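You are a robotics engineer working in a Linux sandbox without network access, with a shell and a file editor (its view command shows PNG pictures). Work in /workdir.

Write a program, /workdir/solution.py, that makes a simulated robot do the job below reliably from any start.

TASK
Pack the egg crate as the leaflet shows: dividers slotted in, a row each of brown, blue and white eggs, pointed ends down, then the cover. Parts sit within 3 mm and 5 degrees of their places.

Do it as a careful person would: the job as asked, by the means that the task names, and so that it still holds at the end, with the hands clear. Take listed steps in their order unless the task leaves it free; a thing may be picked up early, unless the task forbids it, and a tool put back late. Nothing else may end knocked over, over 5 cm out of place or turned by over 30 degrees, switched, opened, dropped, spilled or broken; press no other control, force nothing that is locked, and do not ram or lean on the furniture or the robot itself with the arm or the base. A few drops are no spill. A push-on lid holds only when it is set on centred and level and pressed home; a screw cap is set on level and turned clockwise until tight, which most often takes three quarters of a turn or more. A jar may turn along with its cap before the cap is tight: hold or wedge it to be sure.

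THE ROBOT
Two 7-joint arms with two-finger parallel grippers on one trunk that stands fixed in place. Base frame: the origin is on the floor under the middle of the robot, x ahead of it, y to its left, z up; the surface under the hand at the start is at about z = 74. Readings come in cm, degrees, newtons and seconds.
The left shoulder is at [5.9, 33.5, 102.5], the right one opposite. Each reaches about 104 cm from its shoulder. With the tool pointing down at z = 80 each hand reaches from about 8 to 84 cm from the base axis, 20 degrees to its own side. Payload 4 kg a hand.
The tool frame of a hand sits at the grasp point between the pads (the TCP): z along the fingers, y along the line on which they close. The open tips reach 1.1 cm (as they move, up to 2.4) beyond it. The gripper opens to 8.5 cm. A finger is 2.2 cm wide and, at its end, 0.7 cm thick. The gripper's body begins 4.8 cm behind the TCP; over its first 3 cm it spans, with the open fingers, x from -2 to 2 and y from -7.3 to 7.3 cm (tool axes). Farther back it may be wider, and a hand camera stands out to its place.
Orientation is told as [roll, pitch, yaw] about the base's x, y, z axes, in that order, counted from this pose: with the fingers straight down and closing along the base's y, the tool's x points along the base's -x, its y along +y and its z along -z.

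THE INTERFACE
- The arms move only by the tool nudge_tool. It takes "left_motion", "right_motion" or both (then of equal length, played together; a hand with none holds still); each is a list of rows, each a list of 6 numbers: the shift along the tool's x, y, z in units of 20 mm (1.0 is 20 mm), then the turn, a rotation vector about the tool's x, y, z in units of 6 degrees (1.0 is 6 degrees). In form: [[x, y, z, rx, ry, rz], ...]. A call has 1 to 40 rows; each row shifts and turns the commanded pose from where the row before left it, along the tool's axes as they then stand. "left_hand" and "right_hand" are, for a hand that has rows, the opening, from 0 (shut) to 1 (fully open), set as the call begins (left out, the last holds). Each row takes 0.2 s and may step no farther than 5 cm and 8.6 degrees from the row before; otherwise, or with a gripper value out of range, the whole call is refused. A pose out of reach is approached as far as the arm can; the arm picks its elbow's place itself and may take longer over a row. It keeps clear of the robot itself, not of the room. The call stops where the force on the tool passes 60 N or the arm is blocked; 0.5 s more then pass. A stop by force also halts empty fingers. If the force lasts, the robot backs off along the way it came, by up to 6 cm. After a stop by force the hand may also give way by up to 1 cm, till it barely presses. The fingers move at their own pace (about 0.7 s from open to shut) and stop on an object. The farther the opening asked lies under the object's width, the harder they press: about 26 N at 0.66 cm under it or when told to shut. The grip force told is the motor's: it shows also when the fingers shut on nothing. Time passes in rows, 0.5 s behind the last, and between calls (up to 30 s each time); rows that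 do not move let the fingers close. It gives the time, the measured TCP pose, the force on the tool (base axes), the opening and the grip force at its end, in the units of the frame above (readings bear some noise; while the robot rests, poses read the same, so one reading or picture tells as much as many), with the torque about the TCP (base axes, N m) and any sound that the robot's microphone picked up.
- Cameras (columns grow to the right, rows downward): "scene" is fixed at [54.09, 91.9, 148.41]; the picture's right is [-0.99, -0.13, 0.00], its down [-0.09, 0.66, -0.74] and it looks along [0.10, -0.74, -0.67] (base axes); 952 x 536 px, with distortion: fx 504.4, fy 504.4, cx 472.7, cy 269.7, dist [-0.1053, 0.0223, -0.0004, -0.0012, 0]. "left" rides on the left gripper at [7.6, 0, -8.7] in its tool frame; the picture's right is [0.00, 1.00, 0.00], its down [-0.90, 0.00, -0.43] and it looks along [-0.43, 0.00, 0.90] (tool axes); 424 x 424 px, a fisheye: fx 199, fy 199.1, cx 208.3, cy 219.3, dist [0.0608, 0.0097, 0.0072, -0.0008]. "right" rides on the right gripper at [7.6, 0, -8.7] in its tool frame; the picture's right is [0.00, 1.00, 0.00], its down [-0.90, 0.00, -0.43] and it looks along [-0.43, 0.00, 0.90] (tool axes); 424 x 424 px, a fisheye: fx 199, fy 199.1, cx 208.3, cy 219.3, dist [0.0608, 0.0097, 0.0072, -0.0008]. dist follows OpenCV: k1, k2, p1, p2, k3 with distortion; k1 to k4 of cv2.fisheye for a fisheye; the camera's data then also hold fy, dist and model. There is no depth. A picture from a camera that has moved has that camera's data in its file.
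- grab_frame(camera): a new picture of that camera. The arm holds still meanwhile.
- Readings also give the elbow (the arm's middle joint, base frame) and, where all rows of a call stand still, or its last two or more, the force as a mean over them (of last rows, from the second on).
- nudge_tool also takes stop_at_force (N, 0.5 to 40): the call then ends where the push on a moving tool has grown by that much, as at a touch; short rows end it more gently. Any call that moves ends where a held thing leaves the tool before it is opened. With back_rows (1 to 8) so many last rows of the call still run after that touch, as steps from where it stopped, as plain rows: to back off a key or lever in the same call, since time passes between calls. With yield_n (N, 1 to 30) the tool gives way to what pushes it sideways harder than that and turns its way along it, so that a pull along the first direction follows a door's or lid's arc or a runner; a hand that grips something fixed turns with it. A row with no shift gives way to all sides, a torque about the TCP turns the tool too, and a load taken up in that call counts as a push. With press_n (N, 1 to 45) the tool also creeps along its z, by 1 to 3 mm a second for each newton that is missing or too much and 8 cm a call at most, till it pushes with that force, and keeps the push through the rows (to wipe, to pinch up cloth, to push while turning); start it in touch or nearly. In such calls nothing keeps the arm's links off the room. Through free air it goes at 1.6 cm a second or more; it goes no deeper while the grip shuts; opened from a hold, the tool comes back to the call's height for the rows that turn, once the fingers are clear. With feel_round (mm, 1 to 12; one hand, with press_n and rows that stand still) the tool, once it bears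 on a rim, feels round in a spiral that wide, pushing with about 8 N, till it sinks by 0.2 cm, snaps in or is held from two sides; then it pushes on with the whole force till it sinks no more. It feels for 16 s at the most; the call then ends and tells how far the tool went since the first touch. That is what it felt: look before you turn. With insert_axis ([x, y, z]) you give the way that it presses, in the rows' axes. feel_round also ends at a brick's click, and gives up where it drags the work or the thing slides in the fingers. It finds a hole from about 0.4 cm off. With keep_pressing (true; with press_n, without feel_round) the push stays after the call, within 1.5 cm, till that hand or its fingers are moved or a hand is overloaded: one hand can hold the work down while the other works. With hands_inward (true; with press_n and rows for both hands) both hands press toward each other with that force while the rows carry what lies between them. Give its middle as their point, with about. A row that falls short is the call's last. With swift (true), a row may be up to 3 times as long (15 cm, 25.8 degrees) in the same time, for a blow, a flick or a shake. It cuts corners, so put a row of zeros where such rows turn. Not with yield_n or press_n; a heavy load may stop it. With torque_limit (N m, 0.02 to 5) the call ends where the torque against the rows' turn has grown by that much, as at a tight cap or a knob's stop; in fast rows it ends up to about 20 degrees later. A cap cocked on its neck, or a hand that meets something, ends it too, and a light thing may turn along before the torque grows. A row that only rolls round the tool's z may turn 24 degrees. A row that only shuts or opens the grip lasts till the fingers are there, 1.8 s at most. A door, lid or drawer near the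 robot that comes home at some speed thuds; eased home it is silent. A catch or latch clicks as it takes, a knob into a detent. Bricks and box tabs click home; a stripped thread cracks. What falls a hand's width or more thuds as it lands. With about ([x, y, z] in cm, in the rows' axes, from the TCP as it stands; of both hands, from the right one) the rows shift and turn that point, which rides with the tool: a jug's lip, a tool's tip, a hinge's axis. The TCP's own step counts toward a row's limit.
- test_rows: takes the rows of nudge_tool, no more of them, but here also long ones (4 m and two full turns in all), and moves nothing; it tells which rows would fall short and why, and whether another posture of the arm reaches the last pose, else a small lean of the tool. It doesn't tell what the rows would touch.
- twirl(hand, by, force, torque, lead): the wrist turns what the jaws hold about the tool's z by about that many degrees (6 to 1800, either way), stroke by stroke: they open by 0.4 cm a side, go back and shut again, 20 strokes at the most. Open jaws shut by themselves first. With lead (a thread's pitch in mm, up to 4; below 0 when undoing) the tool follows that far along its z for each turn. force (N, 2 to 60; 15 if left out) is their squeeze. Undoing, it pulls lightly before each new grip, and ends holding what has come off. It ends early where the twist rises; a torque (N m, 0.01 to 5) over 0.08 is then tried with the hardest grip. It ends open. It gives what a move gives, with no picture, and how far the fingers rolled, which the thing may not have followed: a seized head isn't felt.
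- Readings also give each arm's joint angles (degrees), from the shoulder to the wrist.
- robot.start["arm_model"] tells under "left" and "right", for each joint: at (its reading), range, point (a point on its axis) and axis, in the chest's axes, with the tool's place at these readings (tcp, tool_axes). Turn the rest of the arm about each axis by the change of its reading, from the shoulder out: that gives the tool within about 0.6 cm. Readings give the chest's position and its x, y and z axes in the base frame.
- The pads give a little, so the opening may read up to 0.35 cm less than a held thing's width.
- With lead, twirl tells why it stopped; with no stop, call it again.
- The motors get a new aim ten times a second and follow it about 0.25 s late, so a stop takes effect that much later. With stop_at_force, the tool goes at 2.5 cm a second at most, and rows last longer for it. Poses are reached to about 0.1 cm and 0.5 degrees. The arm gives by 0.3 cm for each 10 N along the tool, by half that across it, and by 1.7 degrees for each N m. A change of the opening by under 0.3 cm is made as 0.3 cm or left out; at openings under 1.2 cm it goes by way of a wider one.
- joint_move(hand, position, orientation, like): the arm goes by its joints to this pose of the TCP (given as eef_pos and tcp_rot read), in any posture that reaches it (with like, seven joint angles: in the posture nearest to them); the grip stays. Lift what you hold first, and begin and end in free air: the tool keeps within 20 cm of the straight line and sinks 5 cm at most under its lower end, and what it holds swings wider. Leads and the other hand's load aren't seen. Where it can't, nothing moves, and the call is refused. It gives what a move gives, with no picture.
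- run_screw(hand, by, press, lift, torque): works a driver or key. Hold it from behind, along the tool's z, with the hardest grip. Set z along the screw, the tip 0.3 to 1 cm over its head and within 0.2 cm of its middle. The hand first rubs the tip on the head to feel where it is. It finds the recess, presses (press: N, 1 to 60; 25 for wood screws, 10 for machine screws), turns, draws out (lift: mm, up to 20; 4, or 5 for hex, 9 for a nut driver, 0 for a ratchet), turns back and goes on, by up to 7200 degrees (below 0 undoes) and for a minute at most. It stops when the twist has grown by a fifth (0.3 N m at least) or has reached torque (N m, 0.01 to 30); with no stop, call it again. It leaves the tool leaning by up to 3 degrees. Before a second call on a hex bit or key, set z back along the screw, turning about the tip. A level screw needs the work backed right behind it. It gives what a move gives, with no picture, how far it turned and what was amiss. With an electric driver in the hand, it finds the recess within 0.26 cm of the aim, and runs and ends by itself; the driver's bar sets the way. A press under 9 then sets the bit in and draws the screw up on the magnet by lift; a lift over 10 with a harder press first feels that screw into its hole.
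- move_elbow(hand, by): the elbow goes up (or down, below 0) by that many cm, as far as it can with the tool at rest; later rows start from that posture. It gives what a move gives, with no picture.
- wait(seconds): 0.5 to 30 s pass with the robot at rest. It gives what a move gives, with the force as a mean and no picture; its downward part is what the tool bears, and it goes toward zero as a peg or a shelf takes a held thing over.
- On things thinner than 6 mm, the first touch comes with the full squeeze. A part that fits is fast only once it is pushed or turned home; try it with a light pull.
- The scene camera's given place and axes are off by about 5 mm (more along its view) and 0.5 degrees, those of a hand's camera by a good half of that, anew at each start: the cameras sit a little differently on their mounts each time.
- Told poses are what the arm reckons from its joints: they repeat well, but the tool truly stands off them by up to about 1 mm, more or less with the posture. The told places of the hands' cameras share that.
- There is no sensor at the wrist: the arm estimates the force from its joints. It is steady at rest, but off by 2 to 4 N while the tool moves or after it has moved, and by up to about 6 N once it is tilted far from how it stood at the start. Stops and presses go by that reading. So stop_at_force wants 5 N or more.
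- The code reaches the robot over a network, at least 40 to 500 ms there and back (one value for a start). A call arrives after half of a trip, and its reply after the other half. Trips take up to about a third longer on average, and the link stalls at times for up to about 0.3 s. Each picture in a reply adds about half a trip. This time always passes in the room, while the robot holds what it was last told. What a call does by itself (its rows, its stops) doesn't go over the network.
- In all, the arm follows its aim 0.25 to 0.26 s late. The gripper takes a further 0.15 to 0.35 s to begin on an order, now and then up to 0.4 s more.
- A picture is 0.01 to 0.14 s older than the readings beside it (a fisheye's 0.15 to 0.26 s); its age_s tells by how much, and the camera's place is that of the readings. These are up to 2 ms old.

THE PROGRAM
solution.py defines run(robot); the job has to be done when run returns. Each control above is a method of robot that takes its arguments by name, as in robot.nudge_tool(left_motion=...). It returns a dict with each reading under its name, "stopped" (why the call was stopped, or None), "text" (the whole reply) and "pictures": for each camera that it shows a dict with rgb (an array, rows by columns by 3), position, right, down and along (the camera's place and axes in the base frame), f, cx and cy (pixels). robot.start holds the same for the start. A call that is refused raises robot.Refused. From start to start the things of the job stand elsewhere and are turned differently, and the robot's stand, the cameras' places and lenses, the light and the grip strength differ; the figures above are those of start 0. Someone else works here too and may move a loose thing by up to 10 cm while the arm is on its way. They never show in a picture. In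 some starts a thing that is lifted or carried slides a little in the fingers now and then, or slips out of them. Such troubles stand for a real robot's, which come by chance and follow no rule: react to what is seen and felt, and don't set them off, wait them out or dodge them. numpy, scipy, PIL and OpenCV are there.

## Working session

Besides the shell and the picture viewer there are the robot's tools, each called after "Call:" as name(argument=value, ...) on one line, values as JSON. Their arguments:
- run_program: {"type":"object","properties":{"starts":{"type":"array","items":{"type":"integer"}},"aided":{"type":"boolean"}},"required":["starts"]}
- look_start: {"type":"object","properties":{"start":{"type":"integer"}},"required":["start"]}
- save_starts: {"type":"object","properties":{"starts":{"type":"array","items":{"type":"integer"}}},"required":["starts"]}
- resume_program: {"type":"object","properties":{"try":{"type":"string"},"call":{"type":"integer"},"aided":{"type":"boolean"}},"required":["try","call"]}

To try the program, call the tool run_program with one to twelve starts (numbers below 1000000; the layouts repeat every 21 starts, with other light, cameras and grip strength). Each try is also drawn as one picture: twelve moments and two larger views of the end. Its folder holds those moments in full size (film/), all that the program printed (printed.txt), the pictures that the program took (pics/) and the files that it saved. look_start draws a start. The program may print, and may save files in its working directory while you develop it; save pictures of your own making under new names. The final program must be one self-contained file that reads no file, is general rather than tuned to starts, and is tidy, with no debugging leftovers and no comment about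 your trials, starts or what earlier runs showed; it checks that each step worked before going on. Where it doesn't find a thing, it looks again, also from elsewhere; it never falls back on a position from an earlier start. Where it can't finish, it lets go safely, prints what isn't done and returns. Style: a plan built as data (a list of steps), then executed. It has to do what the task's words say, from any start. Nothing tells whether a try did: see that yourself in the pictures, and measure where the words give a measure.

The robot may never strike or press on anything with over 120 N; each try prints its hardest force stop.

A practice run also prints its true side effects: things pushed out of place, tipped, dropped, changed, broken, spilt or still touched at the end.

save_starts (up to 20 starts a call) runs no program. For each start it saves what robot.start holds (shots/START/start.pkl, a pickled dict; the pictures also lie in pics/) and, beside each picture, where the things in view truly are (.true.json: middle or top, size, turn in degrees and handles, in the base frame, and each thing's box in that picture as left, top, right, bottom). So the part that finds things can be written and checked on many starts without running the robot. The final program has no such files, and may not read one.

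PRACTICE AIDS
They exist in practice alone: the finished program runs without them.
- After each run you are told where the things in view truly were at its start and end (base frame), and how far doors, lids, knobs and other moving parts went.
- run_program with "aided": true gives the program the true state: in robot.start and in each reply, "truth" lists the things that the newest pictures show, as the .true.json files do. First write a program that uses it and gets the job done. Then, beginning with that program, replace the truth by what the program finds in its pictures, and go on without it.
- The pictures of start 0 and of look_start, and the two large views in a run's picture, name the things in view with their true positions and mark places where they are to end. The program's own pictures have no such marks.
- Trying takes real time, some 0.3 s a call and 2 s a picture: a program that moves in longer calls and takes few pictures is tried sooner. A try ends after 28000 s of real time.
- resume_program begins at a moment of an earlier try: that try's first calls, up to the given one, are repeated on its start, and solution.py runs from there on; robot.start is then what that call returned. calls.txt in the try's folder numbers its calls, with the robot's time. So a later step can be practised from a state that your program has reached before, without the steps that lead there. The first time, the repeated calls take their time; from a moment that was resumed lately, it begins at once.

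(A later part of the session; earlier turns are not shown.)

```bash
cd /workdir; cat dev/p2_arm.py; sed -n 1,330p dev/p1_vision.py
```

```text
# --------------------------------------------------------------------- arms

FULL_OPENING = 8.5
ARM_LENGTH = 73.3
WRIST_TO_TCP = 31.0
TOOL_AT_REST = np.diag([-1.0, 1.0, -1.0])
STILL = [[0.0] * 6]


class Mishap(Exception):
    """Something went otherwise than planned; the step is taken up again from what can be seen."""


def leaning(azimuth, tilt):
    """Tool axes with the fingers leaning from straight down toward an azimuth, camera on top."""
    return turn([0, 0, azimuth]) @ turn([0, -tilt, 0]) @ np.diag([1.0, -1.0, -1.0])


def rows_between(start, goal, step):
    """Rows of nudge_tool that lead straight from one pose to another."""
    spin = turn_of(start.R.T @ goal.R)
    count = int(max(np.linalg.norm(goal.p - start.p) / step, np.linalg.norm(spin) / 7.5)) + 1
    shift = (goal.p - start.p) / count
    return [[*(shift @ start.R @ turn(spin * i / count) / 2).tolist(), *(spin / count / 6).tolist()]
            for i in range(count)]


class Arm:
    """One arm with its hand camera.

    aim is the pose last ordered and pose the one measured. held is the part in the hand, held_pose
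    its pose in the tool's frame, width its width between the pads and taken_at the pose in which
    it was grasped. failures are the poses that the hand did not get to.
    """

    def __init__(self, robot, side):
        self.robot, self.side, self.camera = robot, side, Camera()
        start = robot.start
        self.shoulder = np.add(start["chest position"],
                               np.dot(start["arm_model"][side]["point"][1], start["chest axes"]))
        self.read(start)
        self.aim = self.pose
        self.held = self.held_pose = self.width = self.taken_at = None
        self.failures = []

    @property
    def grip(self):
        return Grip(0, self.held_pose.inverse(), self.width)

    def read(self, reply):
        angles = Rotation.from_euler("xyz", reply[self.side + "_tcp_rot"], degrees=True)
        self.pose = Pose(reply[self.side + "_eef_pos"], angles.as_matrix() @ TOOL_AT_REST)
        self.opening = reply[self.side + "_opening"]
        self.squeeze = reply[self.side + "_gripper_force"]
        self.joints = reply[self.side + "_joint angles"]
        self.force = np.array(reply[self.side + "_ft_force"])  # DEBUG

    def spare_reach(self, pose):
        return ARM_LENGTH - np.linalg.norm(pose([0, 0, -WRIST_TO_TCP]) - self.shoulder)

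    def is_at(self, goal, shift, angle):
        return (abs(goal.p - self.pose.p).max() <= shift
                and abs(turn_of(goal.R @ self.pose.R.T)).max() <= angle)

    def failures_at(self, pose):
        return sum(np.linalg.norm((pose.p - failed.p)[:2]) < 1.5
                   and np.linalg.norm(turn_of(pose.R @ failed.R.T)) < 6 for failed in self.failures)

    def vantage(self, point, height=24.0):
        """A pose from which the camera looks down on a point, or as near to it as the arm reaches."""
        point = np.clip(point, (42, -55, 0), (90, 65, 0))
        toward = heading(point - self.shoulder)
        for back, tilt in itertools.product(range(3, 60, 3), (25, 35)):
            pose = Pose(point + turn(toward * UP) @ [-back, 0, TABLE_Z + height], leaning(toward, tilt))
            if self.spare_reach(pose) > 2:
                break
        return pose

    def play(self, rows, opening=None, **options):
        """Run rows and tell whether they were stopped."""
        if opening is not None:
            options[self.side + "_hand"] = float(np.clip(opening / FULL_OPENING, 0, 1))
        for first in range(0, len(rows), 40):
            reply = self.robot.nudge_tool(**{self.side + "_motion": rows[first:first + 40]}, **options)
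            self.read(reply)
            if reply["stopped"]:
                self.aim = self.pose
                return True
        return False

    def move(self, *goals, step=3.5, opening=None, **options):
        """Go through poses, come to rest and tell whether something stopped the way."""
        rows = []
        for goal in goals:
            swing = goal.yaw - self.aim.yaw
            if abs(swing) > 150 and abs(self.aim.yaw) < 170:
                midway = Pose((goal.p + self.aim.p) / 2, turn(swing / 2 * UP) @ self.aim.R)
                rows += rows_between(self.aim, midway, step)
                self.aim = midway
            rows += rows_between(self.aim, goal, step)
            self.aim = goal
        stopped = self.play(rows + 2 * STILL, opening, **options)
        if not self.is_at(self.aim, 0.5, 2):
            self.aim = self.pose
        if self.held:
            self.held.pose = self.pose @ self.held_pose
        return stopped

    def steer(self, *goals, exact=False, **options):
        """Go through free air, and correct the last pose by what is measured."""
        tolerance = (0.075, 0.32) if exact else (0.25, 0.8)
        for _ in range(3):
            if self.move(*goals, **options):
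                raise Mishap("the %s arm was stopped on its way" % self.side)
            goals = goals[-1:]
            if self.is_at(goals[0], *tolerance):
                return
            self.aim = self.pose
        if not self.is_at(goals[0], 0.25, 0.8):
            self.failures.append(goals[0])
            raise Mishap("the %s arm does not get there" % self.side)

    def set_opening(self, opening):
        self.play(5 * STILL, opening)

    def grasp(self, part, grip, squeeze):
        """Shut the jaws on a part, which brings it to the middle between them."""
        self.set_opening(grip.width - squeeze)
        part.on, self.held, self.width, self.taken_at = self, part, grip.width, self.pose
        self.held_pose = grip.pose.inverse()
        self.held_pose.p += (self.pose.inverse()(part.pose.p) - self.held_pose.p) * (1, 0, 1)

    def rise_to(self, z):
        if self.aim.p[2] < z - 0.5:
            self.move(self.aim.shifted((z - self.aim.p[2]) * UP), step=2.0)

    def face_table(self):
        """Turn the hand from its first pose to its home, the way round that the wrist allows."""
        quarter = 90 if (self.side == "left") == (self.joints[6] > 0) else -90
        self.move(Pose(HOME[self.side].p, turn(quarter * UP) @ self.pose.R))
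        self.withdraw()

    def withdraw(self):
        """Go home; by the joints if the straight way falls short or leaves the wrist bent backward."""
        home = HOME[self.side]
        self.rise_to(TABLE_Z + 12)
        self.move(home, step=4.5)
        if self.joints[5] < 0 or not self.is_at(home, 1.5, 5):
            angles = Rotation.from_matrix(home.R @ TOOL_AT_REST).as_euler("xyz", degrees=True)
            with contextlib.suppress(self.robot.Refused):
                note("   !! joint move from", self.joints)  # DEBUG
                self.read(self.robot.joint_move(hand=self.side, position=home.p.tolist(),
                                                orientation=angles.tolist(), like=HOME_POSTURE))
                note("   !! joint move to", self.joints)  # DEBUG
            self.aim = self.pose
        if not self.is_at(home, 5, 20):
            raise Mishap("the %s arm does not get home" % self.side)

    def look(self):
        picture = self.robot.grab_frame(camera=self.side)["pictures"][self.side]
        return View(picture, self.camera, self.pose, self.opening)
"""Pack the egg crate: long dividers, short dividers, three rows of eggs, cover.

Lengths are in cm and angles in degrees. Every part is described by a small
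solid model, which is fitted to the pictures of the hand cameras.
"""
import contextlib
import functools
import itertools
from collections import Counter, namedtuple

import cv2
import numpy as np
from scipy.spatial.transform import Rotation

UP = np.array([0.0, 0.0, 1.0])
TABLE_Z = 74.0


# ----------------------------------------------------------------- geometry

def turn(vector):
    """Rotation matrix of a rotation vector given in degrees."""
    return Rotation.from_rotvec(np.radians(vector)).as_matrix()


def turn_of(matrix):
    return np.degrees(Rotation.from_matrix(matrix).as_rotvec())


def unit(v):
    return v / (np.linalg.norm(v, axis=-1, keepdims=True) + 1e-12)


def wrap(angle, period=360.0):
    return (angle + period / 2) % period - period / 2


def heading(v):
    return np.degrees(np.arctan2(v[1], v[0]))


def angle_between(a, b):
    return np.degrees(np.arccos(np.clip(unit(a) @ unit(b), -1, 1)))


class Pose:
    """A place and an orientation; called with points, it carries them into its parent frame."""

    def __init__(self, p=(0, 0, 0), R=None):
        self.p = np.array(p, float)
        self.R = np.eye(3) if R is None else R

    def __call__(self, points):
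        return np.asarray(points, float) @ self.R.T + self.p

    def __matmul__(self, other):
        R = self.R @ other.R
        return Pose(self(other.p), 1.5 * R - 0.5 * R @ R.T @ R)

    def inverse(self):
        return Pose(-self.R.T @ self.p, self.R.T)

    def shifted(self, by):
        return Pose(self.p + by, self.R)

    def stepped(self, step):
        """Shifted and turned along and about its own axes."""
        return self @ Pose(step[:3], turn(step[3:6]))

    @property
    def yaw(self):
        return heading(self.R[:, 0])

    @property
    def tilt(self):
        return angle_between(self.R[:, 2], UP)


def flat_pose(p, yaw):
    return Pose(p, turn([0, 0, yaw]))


def distance(a, b):
    return np.linalg.norm(a.p - b.p)


# ------------------------------------------------------------------- models

TABLE, PALE, PALE_SIDE, DARK, DARK_SIDE, RACK, RACK_SIDE, TRAY, TRAY_SIDE, \
    BOARD, BOARD_SIDE, HAND, HAND_SIDE, HOLE, BROWN, BLUE, WHITE, ANY_EGG = range(18)
EGG_COLOURS = {"brown": BROWN, "blue": BLUE, "white": WHITE}

# Usual colour of each surface once the table has been balanced to PALETTE[TABLE].
PALETTE = np.array([
    (102, 128, 106), (209, 185, 143), (107, 89, 61), (131, 95, 71), (67, 48, 35), (178, 149, 107),
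    (84, 62, 35), (74, 58, 45), (50, 40, 30), (129, 104, 74), (75, 60, 38), (50, 50, 52),
    (40, 40, 42), (115, 92, 60), (160, 110, 73), (136, 169, 174), (209, 186, 176)], np.float32)


def tone(colour):
    """Hue and brightness of a colour, each in units of its usual spread on one surface."""
    r, g, b = np.moveaxis(np.log(np.maximum(colour, 0) + 6), -1, 0)
    return np.stack([(r - g) / 0.07, (b - g) / 0.08, g / 0.27], -1)


def colour_step(a, b):
    """The direction in colour that best tells b from a, whatever their shading."""
    spread = 0.06 * (np.outer(a, a) + np.outer(b, b)) + 200 * np.eye(3)
    return unit(np.linalg.solve(spread, b - a))


STEPS = np.array([[colour_step(a, b) for b in PALETTE] for a in PALETTE])

PITCH = 5.6
FLOOR_Z = 1.6
RIM_Z = 3.4
HOLE_RADIUS = 1.48
DIVIDER_HEIGHT = 1.8
EGG_RADIUS, EGG_BLUNT, EGG_POINTED = 2.15, 2.5, 3.2
EGG_SEAT_Z = 3.8
EGG_PIVOT = (0, 0, -1.23)
TRAY_PITCH = 6.4
RACK_PITCH = 3.4
RACK_SEAT_Z = 1.7
LEDGE_Z = 2.4


def grid(pitch):
    return [((i - 1.5) * pitch, (j - 1) * pitch) for j in range(3) for i in range(4)]


def mirrored(boxes, axes):
    """Boxes (surface, x range, y range, z range) together with their mirror images."""
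    for axis in axes:
        boxes = boxes + [b[:axis + 1] + ((-b[axis + 1][1], -b[axis + 1][0]),) + b[axis + 2:]
                         for b in boxes if b[axis + 1][0] != -b[axis + 1][1]]
    return boxes


def between_gaps(half_length, gaps, width):
    ends = [-half_length] + [g + s * width / 2 for g in gaps for s in (-1, 1)] + [half_length]
    return list(zip(ends[::2], ends[1::2]))


class Boxes:
    """A solid made of boxes, possibly with round holes in an upper face."""

    def __init__(self, boxes, holes=(), spacing=0.45):
        self.surface = np.array([b[0] for b in boxes])
        self.low, self.high = np.array([b[1:] for b in boxes], float).transpose(2, 0, 1)
        self.holes = np.array(holes, float).reshape(-1, 3)
        self.bound = np.linalg.norm(np.maximum(-self.low, self.high), axis=1).max()
        points, tangents = [], []
        for low, high in zip(self.low, self.high):
            for axis, sides in itertools.product(range(3), itertools.product((0, 1), repeat=2)):
                count = max(1, int(round((high[axis] - low[axis]) / spacing)))
                share = np.insert(np.tile(sides, (count, 1)).astype(float), axis,
                                  (np.arange(count) + 0.5) / count, axis=1)
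                points.append(low + share * (high - low))
                tangents.append(np.tile(np.eye(3)[axis], (count, 1)))
        points, tangents = np.vstack(points), np.vstack(tangents)
        around = np.array(list(itertools.product((-0.004, 0.004), repeat=3)))
        probes = (points[:, None] + around)[:, :, None]
        filled = ((probes > self.low) & (probes < self.high)).all(3).any(2).sum(1)
        self.points, self.tangents = points[filled == 2], tangents[filled == 2]
        spines = [np.where(high - low == max(high - low), (low, high), (low + high) / 2)
                  for low, high in zip(self.low, self.high)]
        self.core = np.vstack([np.linspace(a, b, int(np.linalg.norm(b - a) / 1.3) + 3)[1:-1]
                               for a, b in spines])
        self.surfaces = np.union1d(self.surface, self.surface + 1)

    def cast(self, origin, rays):
        """Distance and surface of the first hit of each ray."""
        inverse = 1 / np.where(abs(rays) < 1e-9, 1e-9, rays)[:, None]
        origin = np.reshape(origin, (-1, 1, 3))
        a, b = (self.low - origin) * inverse, (self.high - origin) * inverse
        enter = np.minimum(a, b)
        near = enter.max(2)
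        near[(near > np.maximum(a, b).min(2)) | (near < 0)] = np.inf
        index, box = np.arange(len(rays)), near.argmin(1)
        return near[index, box], self.surface[box] + (enter[index, box].argmax(1) != 2)

    def distance(self, points):
        beyond = np.maximum(self.low - points[:, None], points[:, None] - self.high)
        gaps = (np.linalg.norm(np.maximum(beyond, 0), axis=2) + np.minimum(beyond.max(2), 0)).min(1)
        for hole in self.holes:
            within = HOLE_RADIUS - np.linalg.norm((points - hole)[:, :2], axis=1)
            gaps = np.where(points[:, 2] > hole[2], gaps, np.maximum(gaps, within))
        return gaps

    def outline(self, eye):
        """Edge points, their tangents and the surface inside each (-1: to be found by casting)."""
        a = np.linspace(0, 2 * np.pi, 20, endpoint=False)
        spokes = np.stack([np.cos(a), np.sin(a), 0 * a], 1)
        rims = (self.holes[:, None] + HOLE_RADIUS * spokes).reshape(-1, 3)
        along = np.tile(np.cross(UP, spokes), (len(self.holes), 1))
        return (np.vstack([self.points, rims]), np.vstack([self.tangents, along]),
                np.r_[np.full(len(self.points), -1), np.full(len(rims), HOLE)])


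class Ovoid:
    """An egg with its widest ring at the origin and its blunt end up."""

    def __init__(self, surface):
        self.surface, self.bound = surface, EGG_POINTED
        latitude, longitude = np.meshgrid(np.radians(np.arange(-87.5, 90, 5)),
                                          np.radians(np.arange(0, 360, 6)))
        ball = np.stack([np.cos(latitude) * np.cos(longitude), np.cos(latitude) * np.sin(longitude),
                         np.sin(latitude)], -1).reshape(-1, 3)
        radii = np.where(ball[:, 2:] > 0, self.radii(1), self.radii(-1))
        self.points, self.normals = ball * radii, unit(ball / radii)
        self.core, self.surfaces = 1.6 * np.vstack([np.eye(3), -np.eye(3), np.zeros(3)]), [surface]

    @staticmethod
    def radii(side):
        return np.array([EGG_RADIUS, EGG_RADIUS, EGG_BLUNT if side > 0 else EGG_POINTED])

    def cast(self, origin, rays):
        best = np.full(len(rays), np.inf)
        for side in (1, -1):
            o, d = origin / self.radii(side), rays / self.radii(side)
            a, b, c = (d * d).sum(-1), (o * d).sum(-1), (o * o).sum(-1) - 1
            near = (-b - np.sqrt(np.maximum(b * b - a * c, 0))) / a
            hit = (b * b > a * c) & (near > 0) & (side * (o[..., 2] + near * d[:, 2]) >= 0)
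            best = np.where(hit, np.minimum(best, near), best)
        return best, np.full(len(rays), self.surface)

    def distance(self, points):
        radii = np.where(points[:, 2:] > 0, self.radii(1), self.radii(-1))
        return (np.linalg.norm(points / radii, axis=1) - 1) * EGG_RADIUS

    def outline(self, eye):
        sight = unit(-eye)
        u = unit(np.cross(sight, [0.8, 0.6, 0.1]))
        a = np.linspace(0, 2 * np.pi, 64, endpoint=False)[:, None]
        spokes = np.cos(a) * u + np.sin(a) * np.cross(sight, u)
        rays = self.points - eye
        index = ((rays / (rays @ sight)[:, None]) @ spokes.T).argmax(0)
        tangents = unit(np.cross(self.normals[index], rays[index]))
        return self.points[index], tangents, np.full(len(index), self.surface)


def crate_shape(inner=(11.2, 8.4), slot=0.6, deep=0.52, wall=0.9, outer=(12.85, 10.05),
                ledge=LEDGE_Z, rim=RIM_Z):
    x, y = inner
    height = (FLOOR_Z, rim)
    boxes = [(PALE, (-outer[0], outer[0]), (-outer[1], outer[1]), (0, FLOOR_Z)),
             (PALE, (x + deep, x + wall), (-y - wall, y + wall), height),
             (PALE, (-x - deep, x + deep), (y + deep, y + wall), height),
             (PALE, (x + wall, outer[0]), (-outer[1], outer[1]), (FLOOR_Z, ledge)),
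             (PALE, (-x - wall, x + wall), (y + wall, outer[1]), (FLOOR_Z, ledge))]
    boxes += [(PALE, (x, x + deep), span, height)
              for span in between_gaps(y + deep, (-PITCH / 2, PITCH / 2), slot)[1:]]
    boxes += [(PALE, span, (y, y + deep), height)
              for span in between_gaps(x, (-PITCH, 0, PITCH), slot)[2:]]
    return Boxes(mirrored(boxes, (0, 1)), [xy + (FLOOR_Z,) for xy in grid(PITCH)])


def divider_shape(half_length, notches, side, notch=0.6, half=0.2):
    """A divider about its middle; side is +1 with the notches above and -1 with them below."""
    edge = side * DIVIDER_HEIGHT / 2
    boxes = [(DARK, (-half_length, half_length), (-half, half), tuple(sorted((0, -edge))))]
    boxes += [(DARK, span, (-half, half), tuple(sorted((0, edge))))
              for span in between_gaps(half_length, notches, notch)]
    return Boxes(boxes, spacing=0.3)


def rack_seats(count):
    return [(i - (count - 1) / 2) * RACK_PITCH for i in range(count)]


def rack_shape(count, post=(6.25, 7.5), margin=1.55, base=0.7, top=1.6, slot=0.66):
    half = rack_seats(count)[-1] + margin
    boxes = [(BOARD, (-post[1], post[1]), (-half, half), (0, base))]
    boxes += [(RACK, post, span, (base, top)) for span in between_gaps(half, rack_seats(count), slot)]
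    return Boxes(mirrored(boxes, (0,)))


def tray_shape(half=(12.8, 9.6), top=1.6):
    return Boxes([(TRAY, (-half[0], half[0]), (-half[1], half[1]), (0, top))],
                 [xy + (top,) for xy in grid(TRAY_PITCH)], spacing=0.8)


def cover_shape(outer=(12.85, 10.05), wall=0.6, skirt=4.6, top=5.05, slat=(1.7, 3.9), edge=7.85,
                batten=(3.45, 5.0), batten_y=3.9, batten_z=5.85, bar=(5.55, 0.85), bar_z=(6.3, 7.5)):
    x, y = outer
    boxes = [(PALE, (x - wall, x), (-y, y), (0, skirt)),
             (PALE, (wall - x, x - wall), (y - wall, y), (0, skirt)),
             (PALE, (-x, x), slat, (skirt, top)),
             (PALE, (-x, x), (edge, y), (skirt, top)),
             (DARK, batten, (-batten_y, batten_y), (top, batten_z)),
             (DARK, batten, (-0.6, 0.6), (batten_z, bar_z[0])),
             (DARK, (-bar[0], bar[0]), (-bar[1], bar[1]), bar_z)]
    return Boxes(mirrored(boxes, (0, 1)))


def tip_reach(opening):
    """How far the fingertips reach beyond the TCP."""
    return np.sqrt(5.715 ** 2 - (opening / 2 - 0.7) ** 2) - 3.37


def pad_shape(opening):
    tip, y = tip_reach(opening) - 0.09, opening / 2
    return Boxes(mirrored([(HAND, (-1.0, 1.0), (y, y + 0.7), (tip - 3.4, tip))], (1,)), spacing=0.15)


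def hand_shape(opening, spacing=50.0):
    """Fingers, palm and camera."""
    tip, y = tip_reach(opening), opening / 2
    return Boxes(mirrored([(HAND, (-1.1, 1.1), (y, y + 0.7), (tip - 3.7, tip)),
                           (HAND, (-1.0, 1.0), (y + 0.3, y + 1.25), (tip - 4, tip - 0.9)),
                           (HAND, (-1.5, 1.6), (y - 0.1, y + 3.5), (-8, tip - 3.1)),
                           (HAND, (-2.0, 2.1), (max(0.1, y - 1.4), 7.3), (-8, tip - 5.0)),
                           (HAND, (-2.0, 2.3), (-7.3, 7.3), (-12, -4.6)),
                           (HAND, (-6.0, -2.0), (-2.5, 2.5), (-13, -8)),
                           (HAND, (5.5, 10.0), (-2.5, 2.5), (-14, -9.9))], (1,)), spacing=spacing)


@functools.lru_cache
def hand_points(opening):
    return hand_shape(opening, spacing=0.3).points


DIVIDERS = ("long", "short")
NOTCHES = {"long": ((-PITCH, 0, PITCH), 1), "short": ((-PITCH / 2, PITCH / 2), -1)}
SHAPES = {
    "crate": crate_shape(),
    "long": divider_shape(11.65, *NOTCHES["long"]),
    "short": divider_shape(8.85, *NOTCHES["short"]),
    "long rack": rack_shape(2),
```

```bash
cd /workdir; sed -n 330,820p dev/p1_vision.py
```

```text
    "long rack": rack_shape(2),
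    "short rack": rack_shape(3),
    "tray": tray_shape(),
    "cover": cover_shape(),
    **{colour: Ovoid(surface) for colour, surface in EGG_COLOURS.items()},
}


class Thing:
    """A part or a holder.

    on is the holder or the arm that carries it, and home its first holder and its seat there.
    A part is astray while it is in no proper place, and lost while its pose is not known.
    """

    def __init__(self, kind, pose, on=None, shape=None):
        self.kind, self.pose, self.on, self.shape = kind, pose, on, shape or SHAPES[kind]
        self.home = (on, on.pose.inverse() @ pose if on else pose)
        self.astray = self.lost = False


def cast(things, origin, rays):
    """Distance and surface of the first hit of each ray; a miss counts as the table."""
    depth, surface = np.full(len(rays), np.inf), np.full(len(rays), TABLE)
    for thing in things:
        local = rays @ thing.pose.R
        start = np.broadcast_to(thing.pose.inverse()(origin), local.shape)
        near = np.flatnonzero((np.cross(start, local) ** 2).sum(1) < thing.shape.bound ** 2)
        if len(near):
            d, s = thing.shape.cast(start[near], local[near])
            closer = d < depth[near]
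            depth[near[closer]], surface[near[closer]] = d[closer], s[closer]
    return depth, surface


# ----------------------------------------------------------------- pictures

CAMERA_ON_TOOL = (7.65, 0, -8.65)


class Camera:
    """What has been learnt about a hand camera: errors of its mount and lens, and the table's look."""

    def __init__(self):
        self.hue, self.gain = None, np.ones(3)
        self.forget_errors()

    def forget_errors(self):
        self.error, self.table_z, self.slack = np.zeros(9), TABLE_Z, 1.6


class View:
    """One picture of a hand camera, balanced on the colour of the table."""

    def __init__(self, picture, camera, tool, opening):
        self.picture, self.camera, self.tool = picture, camera, tool
        self.size = np.array(picture["rgb"].shape[1::-1])
        axes = np.array([picture["right"], picture["down"], picture["along"]]).T
        self.told = Pose(tool(CAMERA_ON_TOOL), Rotation.from_matrix(axes).as_matrix())
        self.set_error(camera.error)
        raw = cv2.GaussianBlur(picture["rgb"].astype(np.float32), (0, 0), 0.6)
        self.pads = Thing("pads", tool, shape=pad_shape(opening))
        self.hand = Thing("hand", tool, shape=hand_shape(opening))
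        self.balance(raw)
        self.image = raw * camera.gain.astype(np.float32)
        clipped = np.clip((raw - 232) / 15, 0, 1)
        for c in (1, 0):
            lacking = np.maximum(1.08 * self.image[..., c + 1] - self.image[..., c], 0)
            self.image[..., c] += lacking * clipped[..., c]

    def balance(self, raw):
        """Set the camera's gain by the table, whose hue is the commonest in the first overview."""
        pixels, camera = self.lattice(4), self.camera
        rays = self.rays(pixels)
        x, y, _ = (self.eye.p + rays * (TABLE_Z - self.eye.p[2]) / np.minimum(rays[:, 2:], -1e-3)).T
        ahead = (abs(x - 66) < 24) & (abs(y - 10) < 55) & (cast([self.hand], self.eye.p, rays)[0] == np.inf)
        column, row = pixels[ahead].astype(int).T
        colours = cv2.blur(raw, (5, 5))[row, column]
        hues = tone(colours)[:, :2]
        if camera.hue is None:
            some = hues[::len(hues) // 400 + 1]
            camera.hue = max(some, key=lambda hue: (abs(some - hue) < 0.5).all(1).sum())
        table = colours[(abs(hues - camera.hue) < 1.0).all(1)]
        if len(table) > 100:
            camera.gain = PALETTE[TABLE] / np.median(table, axis=0)

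    def lattice(self, spacing):
        pixels = np.stack(np.meshgrid(*(np.arange(0.0, n, spacing) for n in self.size)), -1)
        return pixels[self.inside(pixels)]

    def set_error(self, error):
        picture = self.picture
        self.eye = self.told.stepped(error)
        self.focal = np.array([picture["f"], picture["fy"]]) * (1 + error[6] / 100)
        self.centre = np.array([picture["cx"], picture["cy"]]) + error[7:9]

    def stretch(self, angle):
        k, a = self.picture["dist"], angle * angle
        return 1 + a * (k[0] + a * (k[1] + a * (k[2] + a * k[3])))

    def project(self, points):
        q = (points - self.eye.p) @ self.eye.R
        radius = np.hypot(q[..., 0], q[..., 1]) + 1e-12
        angle = np.minimum(np.arctan2(radius, q[..., 2]), 1.6)
        return q[..., :2] * (angle * self.stretch(angle) / radius)[..., None] * self.focal + self.centre

    def rays(self, pixels):
        q = (pixels - self.centre) / self.focal
        angle = radius = np.linalg.norm(q, axis=-1, keepdims=True)
        for _ in range(8):
            angle = radius / self.stretch(angle)
        return np.concatenate([unit(q) * np.sin(angle), np.cos(angle)], -1) @ self.eye.R.T

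    def inside(self, pixels):
        return ((pixels > 4) & (pixels < self.size - 5)).all(-1) & (
            np.linalg.norm((pixels - self.centre) / self.focal, axis=-1) < 1.17)

    def colours(self, pixels):
        pixels = pixels.astype(np.float32)
        return cv2.remap(self.image, pixels[..., 0], pixels[..., 1], cv2.INTER_LINEAR,
                         borderMode=cv2.BORDER_REPLICATE)

    def likeness(self, points, surface):
        """How much the picture looks like a surface at rows of points, from 0 to 1."""
        pixels = self.project(points)
        choices = list(EGG_COLOURS.values()) if surface == ANY_EGG else [surface]
        apart = ((tone(self.colours(pixels))[..., None, :] - tone(PALETTE[choices])) ** 2).sum(-1)
        return np.where(self.inside(pixels), 1 / (1 + (apart.min(-1) / 4) ** 2), 0.3)

    def patch(self, group, scene):
        """The tones of the picture where a group of things should be in sight."""
        pixels = self.lattice(4)
        rays = self.rays(pixels)
        depth = cast(group, self.eye.p, rays)[0]
        hit = np.flatnonzero(depth < np.inf)
        others = [t for t in scene if t not in group] + [self.hand]
        column, row = pixels[hit[depth[hit] < cast(others, self.eye.p, rays[hit])[0]]].astype(int).T
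        return tone(self.image[row, column])

    def bare_share(self, group, scene):
        """The share of a group's area in the picture that shows the bare table instead."""
        wooden = [thing for thing in group if thing.kind not in EGG_COLOURS]
        apart = self.patch(wooden, scene + group)[:, :2] - tone(PALETTE[TABLE])[:2]
        return ((apart[:, 0] < 2.0) & (apart[:, 1] < 1.4)).mean() if len(apart) else 1.0

    def traces(self, shape, scene):
        """For every second pixel, how much more it looks like a shape than like the known scene."""
        tones = tone(self.image[::2, ::2])
        pixels = 2.0 * np.indices(tones.shape[:2]).transpose(1, 2, 0)[..., ::-1]
        surface = cast(scene + [self.hand], self.eye.p, self.rays(pixels).reshape(-1, 3))[1]
        surface = surface.reshape(tones.shape[:2])
        alike = 1 / (1 + (((tones[:, :, None] - tone(PALETTE)) ** 2).sum(-1) / 5) ** 2)
        explained = np.zeros(surface.shape)
        for known in np.unique(surface):
            near = cv2.dilate((surface == known).astype(np.uint8), np.ones((3, 3)))
            explained = np.maximum(explained, near * alike[..., known])
        trace = np.maximum(alike[..., shape.surfaces].max(-1) - explained, 0) * self.inside(pixels)
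        return trace - cv2.GaussianBlur(trace, (0, 0), 12)

    def egg_colour(self, egg, scene):
        """The colour of an egg, or None if none is seen at its place."""
        tones = self.patch([egg], scene)
        if len(tones) < 6:
            return None
        apart = {name: np.linalg.norm((np.median(tones, axis=0) - tone(PALETTE[surface])) * (1, 1, 0.7))
                 for name, surface in EGG_COLOURS.items()}
        name = min(apart, key=apart.get)
        return name if apart[name] < 2.3 else None

    def far_end(self, divider, offsets):
        """Points on top of a divider, given from its end that is ahead of the hand."""
        end = np.sign(divider.pose.R[:, 0] @ self.tool.R[:, 0])
        corner = divider.shape.high.max(0) * (1, 0, 1)
        return divider.pose((corner + offsets) * (end, end, 1))

    def overhang(self, divider, beyond):
        """How far ahead of its expected place the far end of a divider is seen against a surface."""
        tip = self.far_end(divider, [[0, 0, 0], [1, 0, 0]])
        start, end = self.project(tip)
        scale = np.linalg.norm(end - start)
        found, clear = self.find_edges(tip[:1], unit(end - start)[None], STEPS[DARK, [beyond]], 1.3 * scale)
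        return (found[0] - start) @ (end - start) / scale ** 2 if clear[0] else np.inf

    def notch_lead(self, divider):
        """How much more plainly a divider shows notches where they should be than on its other edge."""
        notches, side = NOTCHES[divider.kind]
        places = [[[[x + slip + beside, 0, z] for beside in (-0.6, 0, 0.6)] for slip in (-0.2, 0, 0.2)]
                  for z in (0.55 * side, -0.55 * side) for x in notches]
        pixels = self.project(divider.pose(places))
        tones = tone(self.colours(pixels.reshape(-1, 3, 2))).reshape(pixels.shape[:3] + (3,))
        odd = np.linalg.norm(tones[:, :, ::2] - tones[:, :, 1:2], axis=3).min(2).max(1)
        rays = unit(divider.pose(places)[:, 1, 1] - self.eye.p)
        seen = self.inside(pixels).all((1, 2)) & (cast([self.hand], self.eye.p, rays)[0] == np.inf)
        here, there = odd.reshape(2, -1)[:, seen.reshape(2, -1).all(0)]
        return (here - there).sum()

    def on_edge(self, divider):
        """Whether the far end of a divider shows as a thin line against the table."""
        points = self.far_end(divider, [[[x, y, 0] for x in (-0.6, -0.45, -0.3)] for y in (-0.7, 0, 0.7)])
        left, top, right = tone(self.colours(self.project(points)))[..., 0].mean(1)
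        note("   on edge %.1f" % (top - max(left, right)))  # DEBUG
        return top - max(left, right) > 2.5

    def edges(self, thing, scene, margin=1.8):
        """The clear edges of a thing: own points, directions across them and colour steps.

        An egg's outline has no colour step, as the shade round it varies too much.
        """
        points, tangents, within = thing.shape.outline(thing.pose.inverse()(self.eye.p))
        world = thing.pose(points)
        pixels = self.project(world)
        keep = self.inside(pixels)
        points, tangents, within, world, pixels = (
            a[keep] for a in (points, tangents, within, world, pixels))
        along = unit(self.project(world + 0.01 * tangents @ thing.pose.R.T) - pixels)
        across = along[:, ::-1] * (-1, 1)
        offsets = np.array([-margin, -0.25, 0.25, margin])[:, None, None]
        rays = self.rays(pixels + offsets * across).reshape(-1, 3)
        solids = [t for t in scene if t is not thing] + [thing] * isinstance(thing.shape, Boxes)
        solids += [self.hand] * (thing is not self.pads)
        depth, surface = (a.reshape(4, -1) for a in cast(solids, self.eye.p, rays))
        distance = np.linalg.norm(world - self.eye.p, axis=1)
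        seen = depth[1:3].min(0) > distance - 0.25
        if thing is not self.pads:
            seen &= ~np.isin(surface, (HAND, HAND_SIDE)).any(0)
        if isinstance(thing.shape, Ovoid):
            return points[seen], across[seen], np.zeros((seen.sum(), 3))
        if thing.kind in DIVIDERS and thing.pose.tilt > 30:
            own = (cast([thing], self.eye.p, rays)[0] < np.inf).reshape(4, -1)
            seen &= own[1] != own[2]
            return points[seen], across[seen], np.zeros((seen.sum(), 3))
        seen &= (within >= 0) | (depth[1:3].min(0) < distance + 0.25)
        seen &= (surface[0] == surface[1]) & (surface[2] == surface[3])
        seen &= (within != HOLE) | ((surface == PALE).all(0) & (depth.min(0) > distance - 0.8))
        before, after = np.where(within >= 0, within, surface[1]), surface[2]
        seen &= (before != after) & (np.minimum(before, after) != HAND)
        return points[seen], across[seen], STEPS[before, after][seen]

    def find_edges(self, world, across, steps, reach):
        """Where each edge lies in the picture, looking reach pixels to either side."""
        pixels = self.project(world)
        if not len(pixels):
            return pixels, np.zeros(0, bool)
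        offsets = np.arange(-reach - 1.5, reach + 1.6, 0.5)
        line = pixels[:, None] + offsets[:, None] * across[:, None]
        aside = 0.8 * (across[:, ::-1] * (1, -1))[:, None]
        colours = (self.colours(line - aside) + self.colours(line) + self.colours(line + aside)) / 3
        change = (colours[:, 4:] - colours[:, :-4]) / 2
        slope = np.where(steps.any(1)[:, None], (change * steps[:, None]).sum(2),
                         0.6 * np.linalg.norm(change, axis=2))
        offsets = offsets[2:-2]
        peak = (slope[:, 1:-1] >= slope[:, :-2]) & (slope[:, 1:-1] >= slope[:, 2:])
        merit = peak * slope[:, 1:-1] / (1 + (offsets[1:-1] / reach) ** 2)
        index, k = np.arange(len(pixels)), merit.argmax(1) + 1
        a, b, c = (slope[index, k + d] for d in (-1, 0, 1))
        found = offsets[k] + 0.25 * np.clip((a - c) / np.minimum(a - 2 * b + c, -1e-6), -2, 2)
        return pixels + found[:, None] * across, merit.max(1) > 2.5


def solve(residuals, so_far, prior, scale):
    """A robust least-squares step for unknowns that have come so far and have a prior spread."""
    step, stiffness = np.zeros(len(so_far)), np.diag(1 / np.square(prior))
    start = residuals(step)
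    slopes = np.stack([(residuals(0.01 * e) - start) / 0.01 for e in np.eye(len(step))], 1)
    for _ in range(10):
        weighted = slopes.T / (1 + ((start + slopes @ step) / scale) ** 2)
        step = -np.linalg.solve(weighted @ slopes + stiffness, weighted @ start + stiffness @ so_far)
    return step, start + slopes @ step


class Fit:
    """How well a model agrees with the pictures: edges expected, the share found and how closely."""

    def __init__(self, expected, misses, slack):
        self.expected = expected
        self.share = (abs(misses) < slack).sum() / max(expected, 1)
        self.closeness = (1 / (1 + (misses / 0.4) ** 2)).sum() / (expected + 10)

    def good(self, share, expected=15):
        return self.share >= share and self.expected >= expected


ON_TABLE = (0, 1, 5)


def fit(group, views, scene, free=ON_TABLE, reaches=(6, 3, 2), spread=3.0, pivot=(0, 0, 0)):
    """Move the things of the group as one, in the first one's free axes, onto their edges."""
    spread, so_far = np.broadcast_to(spread, len(free)), np.zeros(len(free))
    scene = [t for t in scene if t not in group] + list(group)

    def motion(step):
        full = np.zeros(6)
        full[list(free)] = step
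        frame = group[0].pose @ Pose(pivot)
        return frame.stepped(full) @ frame.inverse()

    for reach in reaches:
        matches, expected = [], 0
        for view, thing in itertools.product(views, group):
            points, across, steps = view.edges(thing, scene)
            found, clear = view.find_edges(thing.pose(points), across, steps, reach)
            matches.append((view, thing.pose(points)[clear], across[clear], found[clear]))
            expected += len(points)

        def residuals(step):
            move = motion(step)
            return np.concatenate([((view.project(move(world)) - found) * across).sum(1)
                                   for view, world, across, found in matches])

        step, left = solve(residuals, so_far, spread, reach / 4)
        so_far += step
        move = motion(step)
        for thing in group:
            thing.pose = move @ thing.pose
    return Fit(expected, left, views[0].camera.slack)


def probes(group, view):
    """Points in sight on each upper surface of a group, and on the table round it."""
    cell, centre = 0.25, group[0].pose.p
    span = np.arange(-group[0].shape.bound - 4, group[0].shape.bound + 4, cell)
    points = np.stack(np.meshgrid(span, span, [20.0]), -1).reshape(-1, 3) + centre
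    depth, surface = cast(group, points, np.tile(-UP, (len(points), 1)))
    points[:, 2] = np.maximum(points[:, 2] - depth, view.camera.table_z)
    if group[0].kind == "crate":
        holes = group[0].pose(group[0].shape.holes)
        near = np.linalg.norm(points[:, None] - holes, axis=2).min(1) < HOLE_RADIUS
        surface[near & (surface == PALE)] = HOLE
    found = []
    for kind in np.unique(surface):
        mask = (surface == kind).reshape(len(span), -1).astype(np.uint8)
        inset = cv2.distanceTransform(mask, cv2.DIST_L2, 3).ravel() * cell
        index = np.flatnonzero((inset >= min(0.7, inset.max() * 0.6)) & (inset < 2.0))
        chosen = points[np.random.default_rng(0).permutation(index)[:150]]
        sight = chosen - view.eye.p
        clear = cast(group, view.eye.p, unit(sight))[0] > np.linalg.norm(sight, axis=1) - 0.3
        if clear.sum() > 5:
            found.append((kind, chosen[clear][:80]))
    return found


def search(group, view, radius, turns, any_egg=False, count=3):
    """The likeliest places of a group on the table, as scores and motions from where it is now."""
    cell, centre = 0.5, group[0].pose.p
    marks = probes(group, view)
    inner = int(radius / cell)
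    rim = int(max(np.linalg.norm((p - centre)[:, :2], axis=1).max() for _, p in marks) / cell) + 2
    span = np.arange(-inner - rim, inner + rim + 1) * cell
    plane = np.stack(np.meshgrid(span, span, [0.0], indexing="ij"), -1)[:, :, 0] + centre * (1, 1, 0)
    scores = np.zeros((len(turns), 2 * inner + 1, 2 * inner + 1))
    for surface, points in marks:
        surface = ANY_EGG if any_egg and surface in EGG_COLOURS.values() else surface
        heights = np.round(points[:, 2] * 2) / 2
        maps = {z: view.likeness(plane + z * UP, surface) for z in set(heights)}
        for score, angle in zip(scores, turns):
            cells = np.round((points - centre) @ turn(angle * UP).T / cell).astype(int) + rim
            for (i, j, _), z in zip(cells, heights):
                score += maps[z][i:i + len(score), j:j + len(score)] / (len(points) * len(marks))
    places = []
    for _ in range(count):
        k, i, j = np.unravel_index(scores.argmax(), scores.shape)
        shift = np.array([i - inner, j - inner, 0]) * cell
        places.append((scores[k, i, j], flat_pose(centre + shift, turns[k]) @ Pose(-centre)))
        scores[max(k - 2, 0):k + 3, max(i - 3, 0):i + 4, max(j - 3, 0):j + 4] = 0
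    return places


def least_gap(points, things):
    """How near points come to the table or to any of the things; below 0 within them."""
    gaps = [points[:, 2].min() - TABLE_Z]
    for thing in things:
        near = points[np.linalg.norm(points - thing.pose.p, axis=1) < thing.shape.bound + 1]
        if len(near):
            gaps.append(thing.shape.distance(thing.pose.inverse()(near)).min())
    return min(gaps)


def seek(part, views, scene, radius, spread):
    """Lay a part on what the scene leaves unexplained, by a shrinking random search round its pose."""
    rng = np.random.default_rng(0)
    traces = [view.traces(part.shape, scene) for view in views]
    core = rng.permutation(part.shape.core)[:60]
    level = flat_pose(part.pose.p * (1, 1, 0) + (TABLE_Z + 3) * UP, part.pose.yaw)
    spread, trials = np.array([radius / 2, radius / 2, 2.5, *spread]), np.zeros((1, 6))
    fine = np.minimum(spread, (4, 4, 4, 90, 20, 20))
    for count, scatter, blur in ((40000, spread, 3.0), (8000, 0.3 * fine, 3.0), (8000, 0.2 * fine, 2.2),
                                 (8000, 0.12 * fine, 1.5), (8000, 0.07 * fine, 1.0), (8000, 0.04 * fine, 0.7)):
        trials = np.vstack([trials, rng.choice(trials, count) + rng.normal(size=(count, 6)) * scatter])
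        axes = level.R @ Rotation.from_euler("xyz", trials[:, 3:], degrees=True).as_matrix()
        points = level(trials[:, :3])[:, None] + core @ axes.transpose(0, 2, 1)
        heights = points[..., 2].min(1) - TABLE_Z
        scores = -0.1 * (np.maximum(-heights, 0) + np.maximum(heights - 7, 0))
        scores -= 0.2 * np.maximum(abs(points[..., 0].mean(1) - 62) - 22, 0)
        for view, trace in zip(views, traces):
            column, row = np.clip(view.project(points) / 2 + 0.5, 0, len(trace) - 1).astype(int).T
            scores += cv2.GaussianBlur(trace, (0, 0), blur)[row, column].mean(0) / len(views)
        best = np.argsort(-scores)[:count // 80]
        part.pose, trials = Pose(level(trials[best[0], :3]), axes[best[0]]), trials[best]
    return scores.max()


def ways_to_lie(kind, pose):
    """Poses from which to fit a part that was found only roughly, and how far the fit may go."""
    if kind in EGG_COLOURS:
        leans = [(0, 0), (180, 0), *itertools.product((55, 115), range(0, 360, 72))]
        return ([flat_pose(pose.p, yaw).stepped([0, 0, 0, lean, 0, 0]) for lean, yaw in leans],
                (2, 2, 2, 40, 40, 0.1))
    if kind in DIVIDERS:
        along = pose.R[:, 0]
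        across = unit(np.cross(UP, along))
        upright = Pose(pose.p, np.c_[along, across, np.cross(along, across)])
        return [upright.stepped([0, 0, 0, roll, 0, 0]) for roll in (0, 90, 55, -55)], (1, 1, 1, 1, 4, 4)
    return [pose], (2, 2, 2, 8, 8, 8)


def recognise(part, views, scene, radius):
    """Find a part that may lie in any way within some radius of its pose; tell whether it was found."""
    centre, tried = part.pose, []
    for _ in range(3):
        part.pose = centre
        evidence = seek(part, views, scene + tried, radius,
                        (8, 8, 12) if part.kind == "cover" else (90, 8, 25))
        tried.append(Thing(part.kind, part.pose))
        starts, spread = ways_to_lie(part.kind, part.pose)
        if part.kind in DIVIDERS:
            starts.append(part.home[0].pose @ part.home[1])
        trials = []
        for part.pose in starts:
            result = fit([part], views, scene, range(6), (6, 4, 3, 2, 2), spread)
            gap = least_gap(part.pose(part.shape.points), scene)
            trials.append((result.closeness - 0.3 * min(abs(gap), 1), part.pose))
        score, part.pose = max(trials, key=lambda t: t[0])
        note("   recognise", part.kind, "evidence %.2f" % evidence, tried[-1].pose, "score %.2f" % score, part.pose, np.array([t[0] for t in trials]))  # DEBUG
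        if score > (0.42 if part.kind in EGG_COLOURS else 0.27):
            if part.kind in DIVIDERS and part.pose.tilt > 30:
                lead = sum(view.notch_lead(part) for view in views)
                note("   notch lead %.1f" % lead)  # DEBUG
                part.pose = part.pose.stepped([0, 0, 0, 180 * (lead < 0), 0, 0])
            return True
    return False


def calibrate(camera, views, crate):
    """Learn a camera's errors and the table's height from views of the pads and the empty crate.

    The unknowns are the mount (6), the lens (3), the crate (4), the size of its holes, the
    pads (3) and the arm's own small error in each view (3 each).
    """
    prior = np.array([1, 1, 1, 2, 2, 2, 0.7, 4, 4, 3, 3, 0.1, 3, 0.2] + [0.03] * 3 * (1 + len(views)))
    state, start = np.zeros(len(prior)), Pose([*crate.pose.p[:2], TABLE_Z], crate.pose.R)

    def apply(state):
        camera.error = state[:9]
        crate.pose = start.stepped(np.insert(state[9:13], 3, (0, 0)))
        for view in views:
            view.set_error(camera.error)
            view.pads.pose = view.tool @ Pose(state[14:17])

    def match(view, thing, reach):
        points, across, steps = view.edges(thing, [])
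        found, clear = view.find_edges(thing.pose(points), across, steps, reach)
        spokes = np.zeros_like(points)
        if thing is crate:
            spokes = points[:, None] - crate.shape.holes
            spokes = spokes[np.arange(len(points)), np.linalg.norm(spokes, axis=2).argmin(1)]
            clear &= abs(np.linalg.norm(spokes, axis=1) - HOLE_RADIUS) < 1e-6
        return view, thing, points[clear], spokes[clear], across[clear], found[clear]

    def residuals(step):
        apply(state + step)
        swell, shifts = (state + step)[13], (state + step)[17:].reshape(-1, 3)
        misses = []
        for view, thing, points, spokes, across, found in matches:
            world = thing.pose(points + swell * spokes) + shifts[views.index(view)] * (thing is crate)
            misses.append(((view.project(world) - found) * across).sum(1))
        return np.concatenate(misses)

    apply(state)
    for stage, reach in enumerate((8, 6, 4, 5, 3, 2, 2)):
        matches = [match(view, crate, reach) for view in views]
        matches += [match(view, view.pads, reach) for view in views if stage >= 3]
        state = state + solve(residuals, state, prior, reach / 5)[0]
        apply(state)
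    camera.table_z, camera.slack = crate.pose.p[2], 0.9
```

```bash
cd /workdir; cat dev/u1.py; cat dev/ed.py; cat dev/rp.py | head -60; cat dev/ev.sh; tail -30 runs/018_start20/notes.txt | cut -c1-220; ls runs/018_start20; ls runs/018_start20/pics | tail
```

```text
import sys;sys.path.insert(0,'/workdir/dev')
from mock import *
import time
def make(n):
    m=Mock(n);j=S.Job(m);j.things=m.things
    for t in m.things:
        if t.kind in('crate','cover','tray','long rack','short rack'): j.holders[t.kind]=t
    j.active=j.arms['left']
    return m,j
def fill(j,upto):
    for st in S.PLAN[:upto]:
        p=j.choose_part(st);p.pose=j.crate.pose@st.seat;p.on=j.crate;j.seated[st.name]=p
if __name__=='__main__':
    m,j=make(0);fill(j,17)
    for st in S.PLAN[5:17]:
        p=j.seated[st.name];p.astray=True;p.on=None;t=time.time()
        print(st.name,end=' ');c=j.choose_grip(p,j.crate.pose@st.seat);print(bool(c),'%.1f s'%(time.time()-t))
        p.astray=False;p.on=j.crate
p1,p2,p3='/workdir/dev/p1_vision.py','/workdir/dev/p2_arm.py','/workdir/dev/p3_job.py'
def sub(f,a,b,n=1):
    s=open(f).read();assert s.count(a)==n,(a,s.count(a));open(f,'w').write(s.replace(a,b))
def span(f,a,b,new):
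    s=open(f).read();assert s.count(a)==1,(a,s.count(a));i=s.index(a);j=s.index(b,i+1);open(f,'w').write(s[:i]+new+s[j:])
"""replay helpers"""
import sys,pickle,glob,numpy as np,cv2
sys.path.insert(0,'/workdir');sys.path.insert(0,'/workdir/dev')
from mont import mont
def load(run):
    d=glob.glob('/workdir/runs/%s*'%run)[0] if not run.startswith('/') else run
    start,calls=pickle.load(open(d+'/calls.pkl','rb'))
    for c in calls:
        for p in c[2].get('pictures',{}).values(): p['rgb']=cv2.imdecode(p['rgb'],1)
    return start,calls
def pics(calls): return [c[2]['pictures'][c[1]['camera']] for c in calls if c[0]=='grab_frame']
class End(BaseException): pass
class Replay:
    is_replay=True
    class Refused(Exception): pass
    def __init__(s,run): s.start,s.calls=load(run);s.i=0
    def __getattr__(s,name):
        def f(**k):
            if s.i>=len(s.calls) or s.calls[s.i][0]!=name: raise End(s.i)
            s.i+=1;return s.calls[s.i-1][2]
        return f
if __name__=='__main__':
    P=pics(load(sys.argv[1])[1]);ims=[]
    for i in [int(a) for a in sys.argv[4:]] or range(len(P)):
        im=np.ascontiguousarray(P[i]['rgb'][:,:,::-1]);cv2.putText(im,str(i),(4,20),0,.6,(0,255,255),1);ims.append(im)
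    mont(ims,int(sys.argv[2]),'/tmp/m.png',float(sys.argv[3]))
#!/bin/bash
# ev.sh RUN [lines] [nth drop]: the notes from a drop on, without routine lines
awk -v n=${3:-1} '/dropped on purpose|left the tool/{f++} f>=n' /workdir/runs/$1/notes.txt | grep -v "agree\|^   hold\|entry\|overhang\|on edge\|in hand \[\|sits\|^STEP" | awk '/picture/{split($0,a," ");p=a[2];next} {if(p!="")printf "[%s]",p; p=""; print}' | cut -c1-${W:-175} | head -${2:-30}
  [picture 329 left call 793]
  [picture 330 left call 795]
  [picture 331 left call 797]
  [picture 332 left call 799]
   agree crate <72.41 15.58 74.05 y-101.2 t0.0> 0.85/983 bare 0.00
   recognise brown evidence 0.26 <83.99 -1.73 80.09 y-29.4 t25.9> score -0.09 <84.43 -1.28 80.31 y-92.4 t56.8> [-0.18 -0.16 -0.12 -0.13 -0.15 -0.1  -0.09 -0.11 -0.13 -0.15 -0.14 -0.13]
   recognise brown evidence 0.24 <81.59 -14.79 75.30 y-104.1 t122.9> score 0.13 <80.50 -15.08 73.49 y-4.9 t153.9> [ 0.11  0.13  0.09  0.01 -0.04  0.05  0.06  0.02  0.04  0.    0.04 -0.02]
   recognise brown evidence 0.24 <78.15 -9.86 75.55 y-15.3 t37.0> score 0.06 <78.22 -10.42 75.51 y-129.5 t91.4> [-0.03 -0.08 -0.05  0.01 -0.03  0.06 -0.07 -0.03 -0.01 -0.05 -0.01 -0.08]
  [picture 333 right call 802]
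  [picture 334 right call 804]
  [picture 335 right call 806]
  [picture 336 right call 808]
   agree tray <71.46 -20.25 74.09 y-103.1 t0.0> 0.93/533 bare 0.00
   agree short rack <50.02 -7.61 74.09 y-93.2 t0.0> 0.97/40 bare 0.00
   recognise brown evidence 0.50 <84.05 -5.27 79.62 y-49.9 t62.2> score -0.06 <84.54 -4.87 79.55 y-92.3 t101.0> [-0.08 -0.08 -0.12 -0.13 -0.07 -0.08 -0.11 -0.12 -0.11 -0.1  -0.09 -0.06]
   recognise brown evidence 0.17 <81.81 -14.30 75.66 y-95.9 t47.0> score -0.04 <80.99 -14.54 75.51 y74.8 t132.4> [-0.26 -0.21 -0.05 -0.18 -0.13 -0.15 -0.14 -0.15 -0.04 -0.09 -0.08 -0.24]
   recognise brown evidence 0.16 <84.00 -1.81 81.85 y-33.1 t72.1> score -0.09 <83.96 -2.13 81.87 y152.8 t32.2> [-0.12 -0.13 -0.13 -0.11 -0.09 -0.12 -0.13 -0.09 -0.14 -0.13 -0.12 -0.13]
  [picture 337 left call 811]
  [picture 338 left call 813]
  [picture 339 left call 815]
  [picture 340 left call 817]
   agree crate <72.43 15.51 74.05 y-101.2 t0.0> 0.82/1372 bare 0.00
   agree cover <68.53 47.01 74.05 y-96.1 t0.0> 0.89/542 bare 0.00
   agree long rack <50.59 41.85 74.05 y-87.1 t0.0> 0.19/27 bare 0.00
   recognise brown evidence 0.23 <83.98 -0.32 80.05 y-74.0 t97.6> score 0.19 <84.38 -0.58 79.90 y-119.9 t74.9> [0.11 0.16 0.05 0.16 0.09 0.11 0.03 0.14 0.15 0.03 0.19 0.17]
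   recognise brown evidence 0.14 <80.77 22.82 75.52 y-120.8 t43.0> score 0.09 <80.84 22.97 76.00 y155.6 t72.5> [ 0.01 -0.02  0.01  0.05  0.09  0.08  0.08  0.01  0.08  0.07  0.04  0.05]
   recognise brown evidence 0.14 <51.47 35.63 75.52 y-14.8 t73.2> score 0.14 <51.04 36.47 75.81 y-103.9 t73.9> [-0.    0.04  0.09 -0.13 -0.09  0.14  0.11  0.09  0.12  0.02  0.06 -0.04]
PRINT brown egg 1: it is not to be found
PRINT Stopped: gave up on the brown egg 1
PRINT Not done: brown egg 1, brown egg 3, brown egg 4, blue egg 3, blue egg 4, blue egg 2, blue egg 1, white egg 2, white egg 1, white egg 3, white egg 4, cover
calls.pkl
calls.txt
film
film.png
notes.txt
pics
printed.txt
solution.py
870_right.json
870_right.png
873_left.json
873_left.png
875_left.json
875_left.png
877_left.json
877_left.png
879_left.json
879_left.png
```

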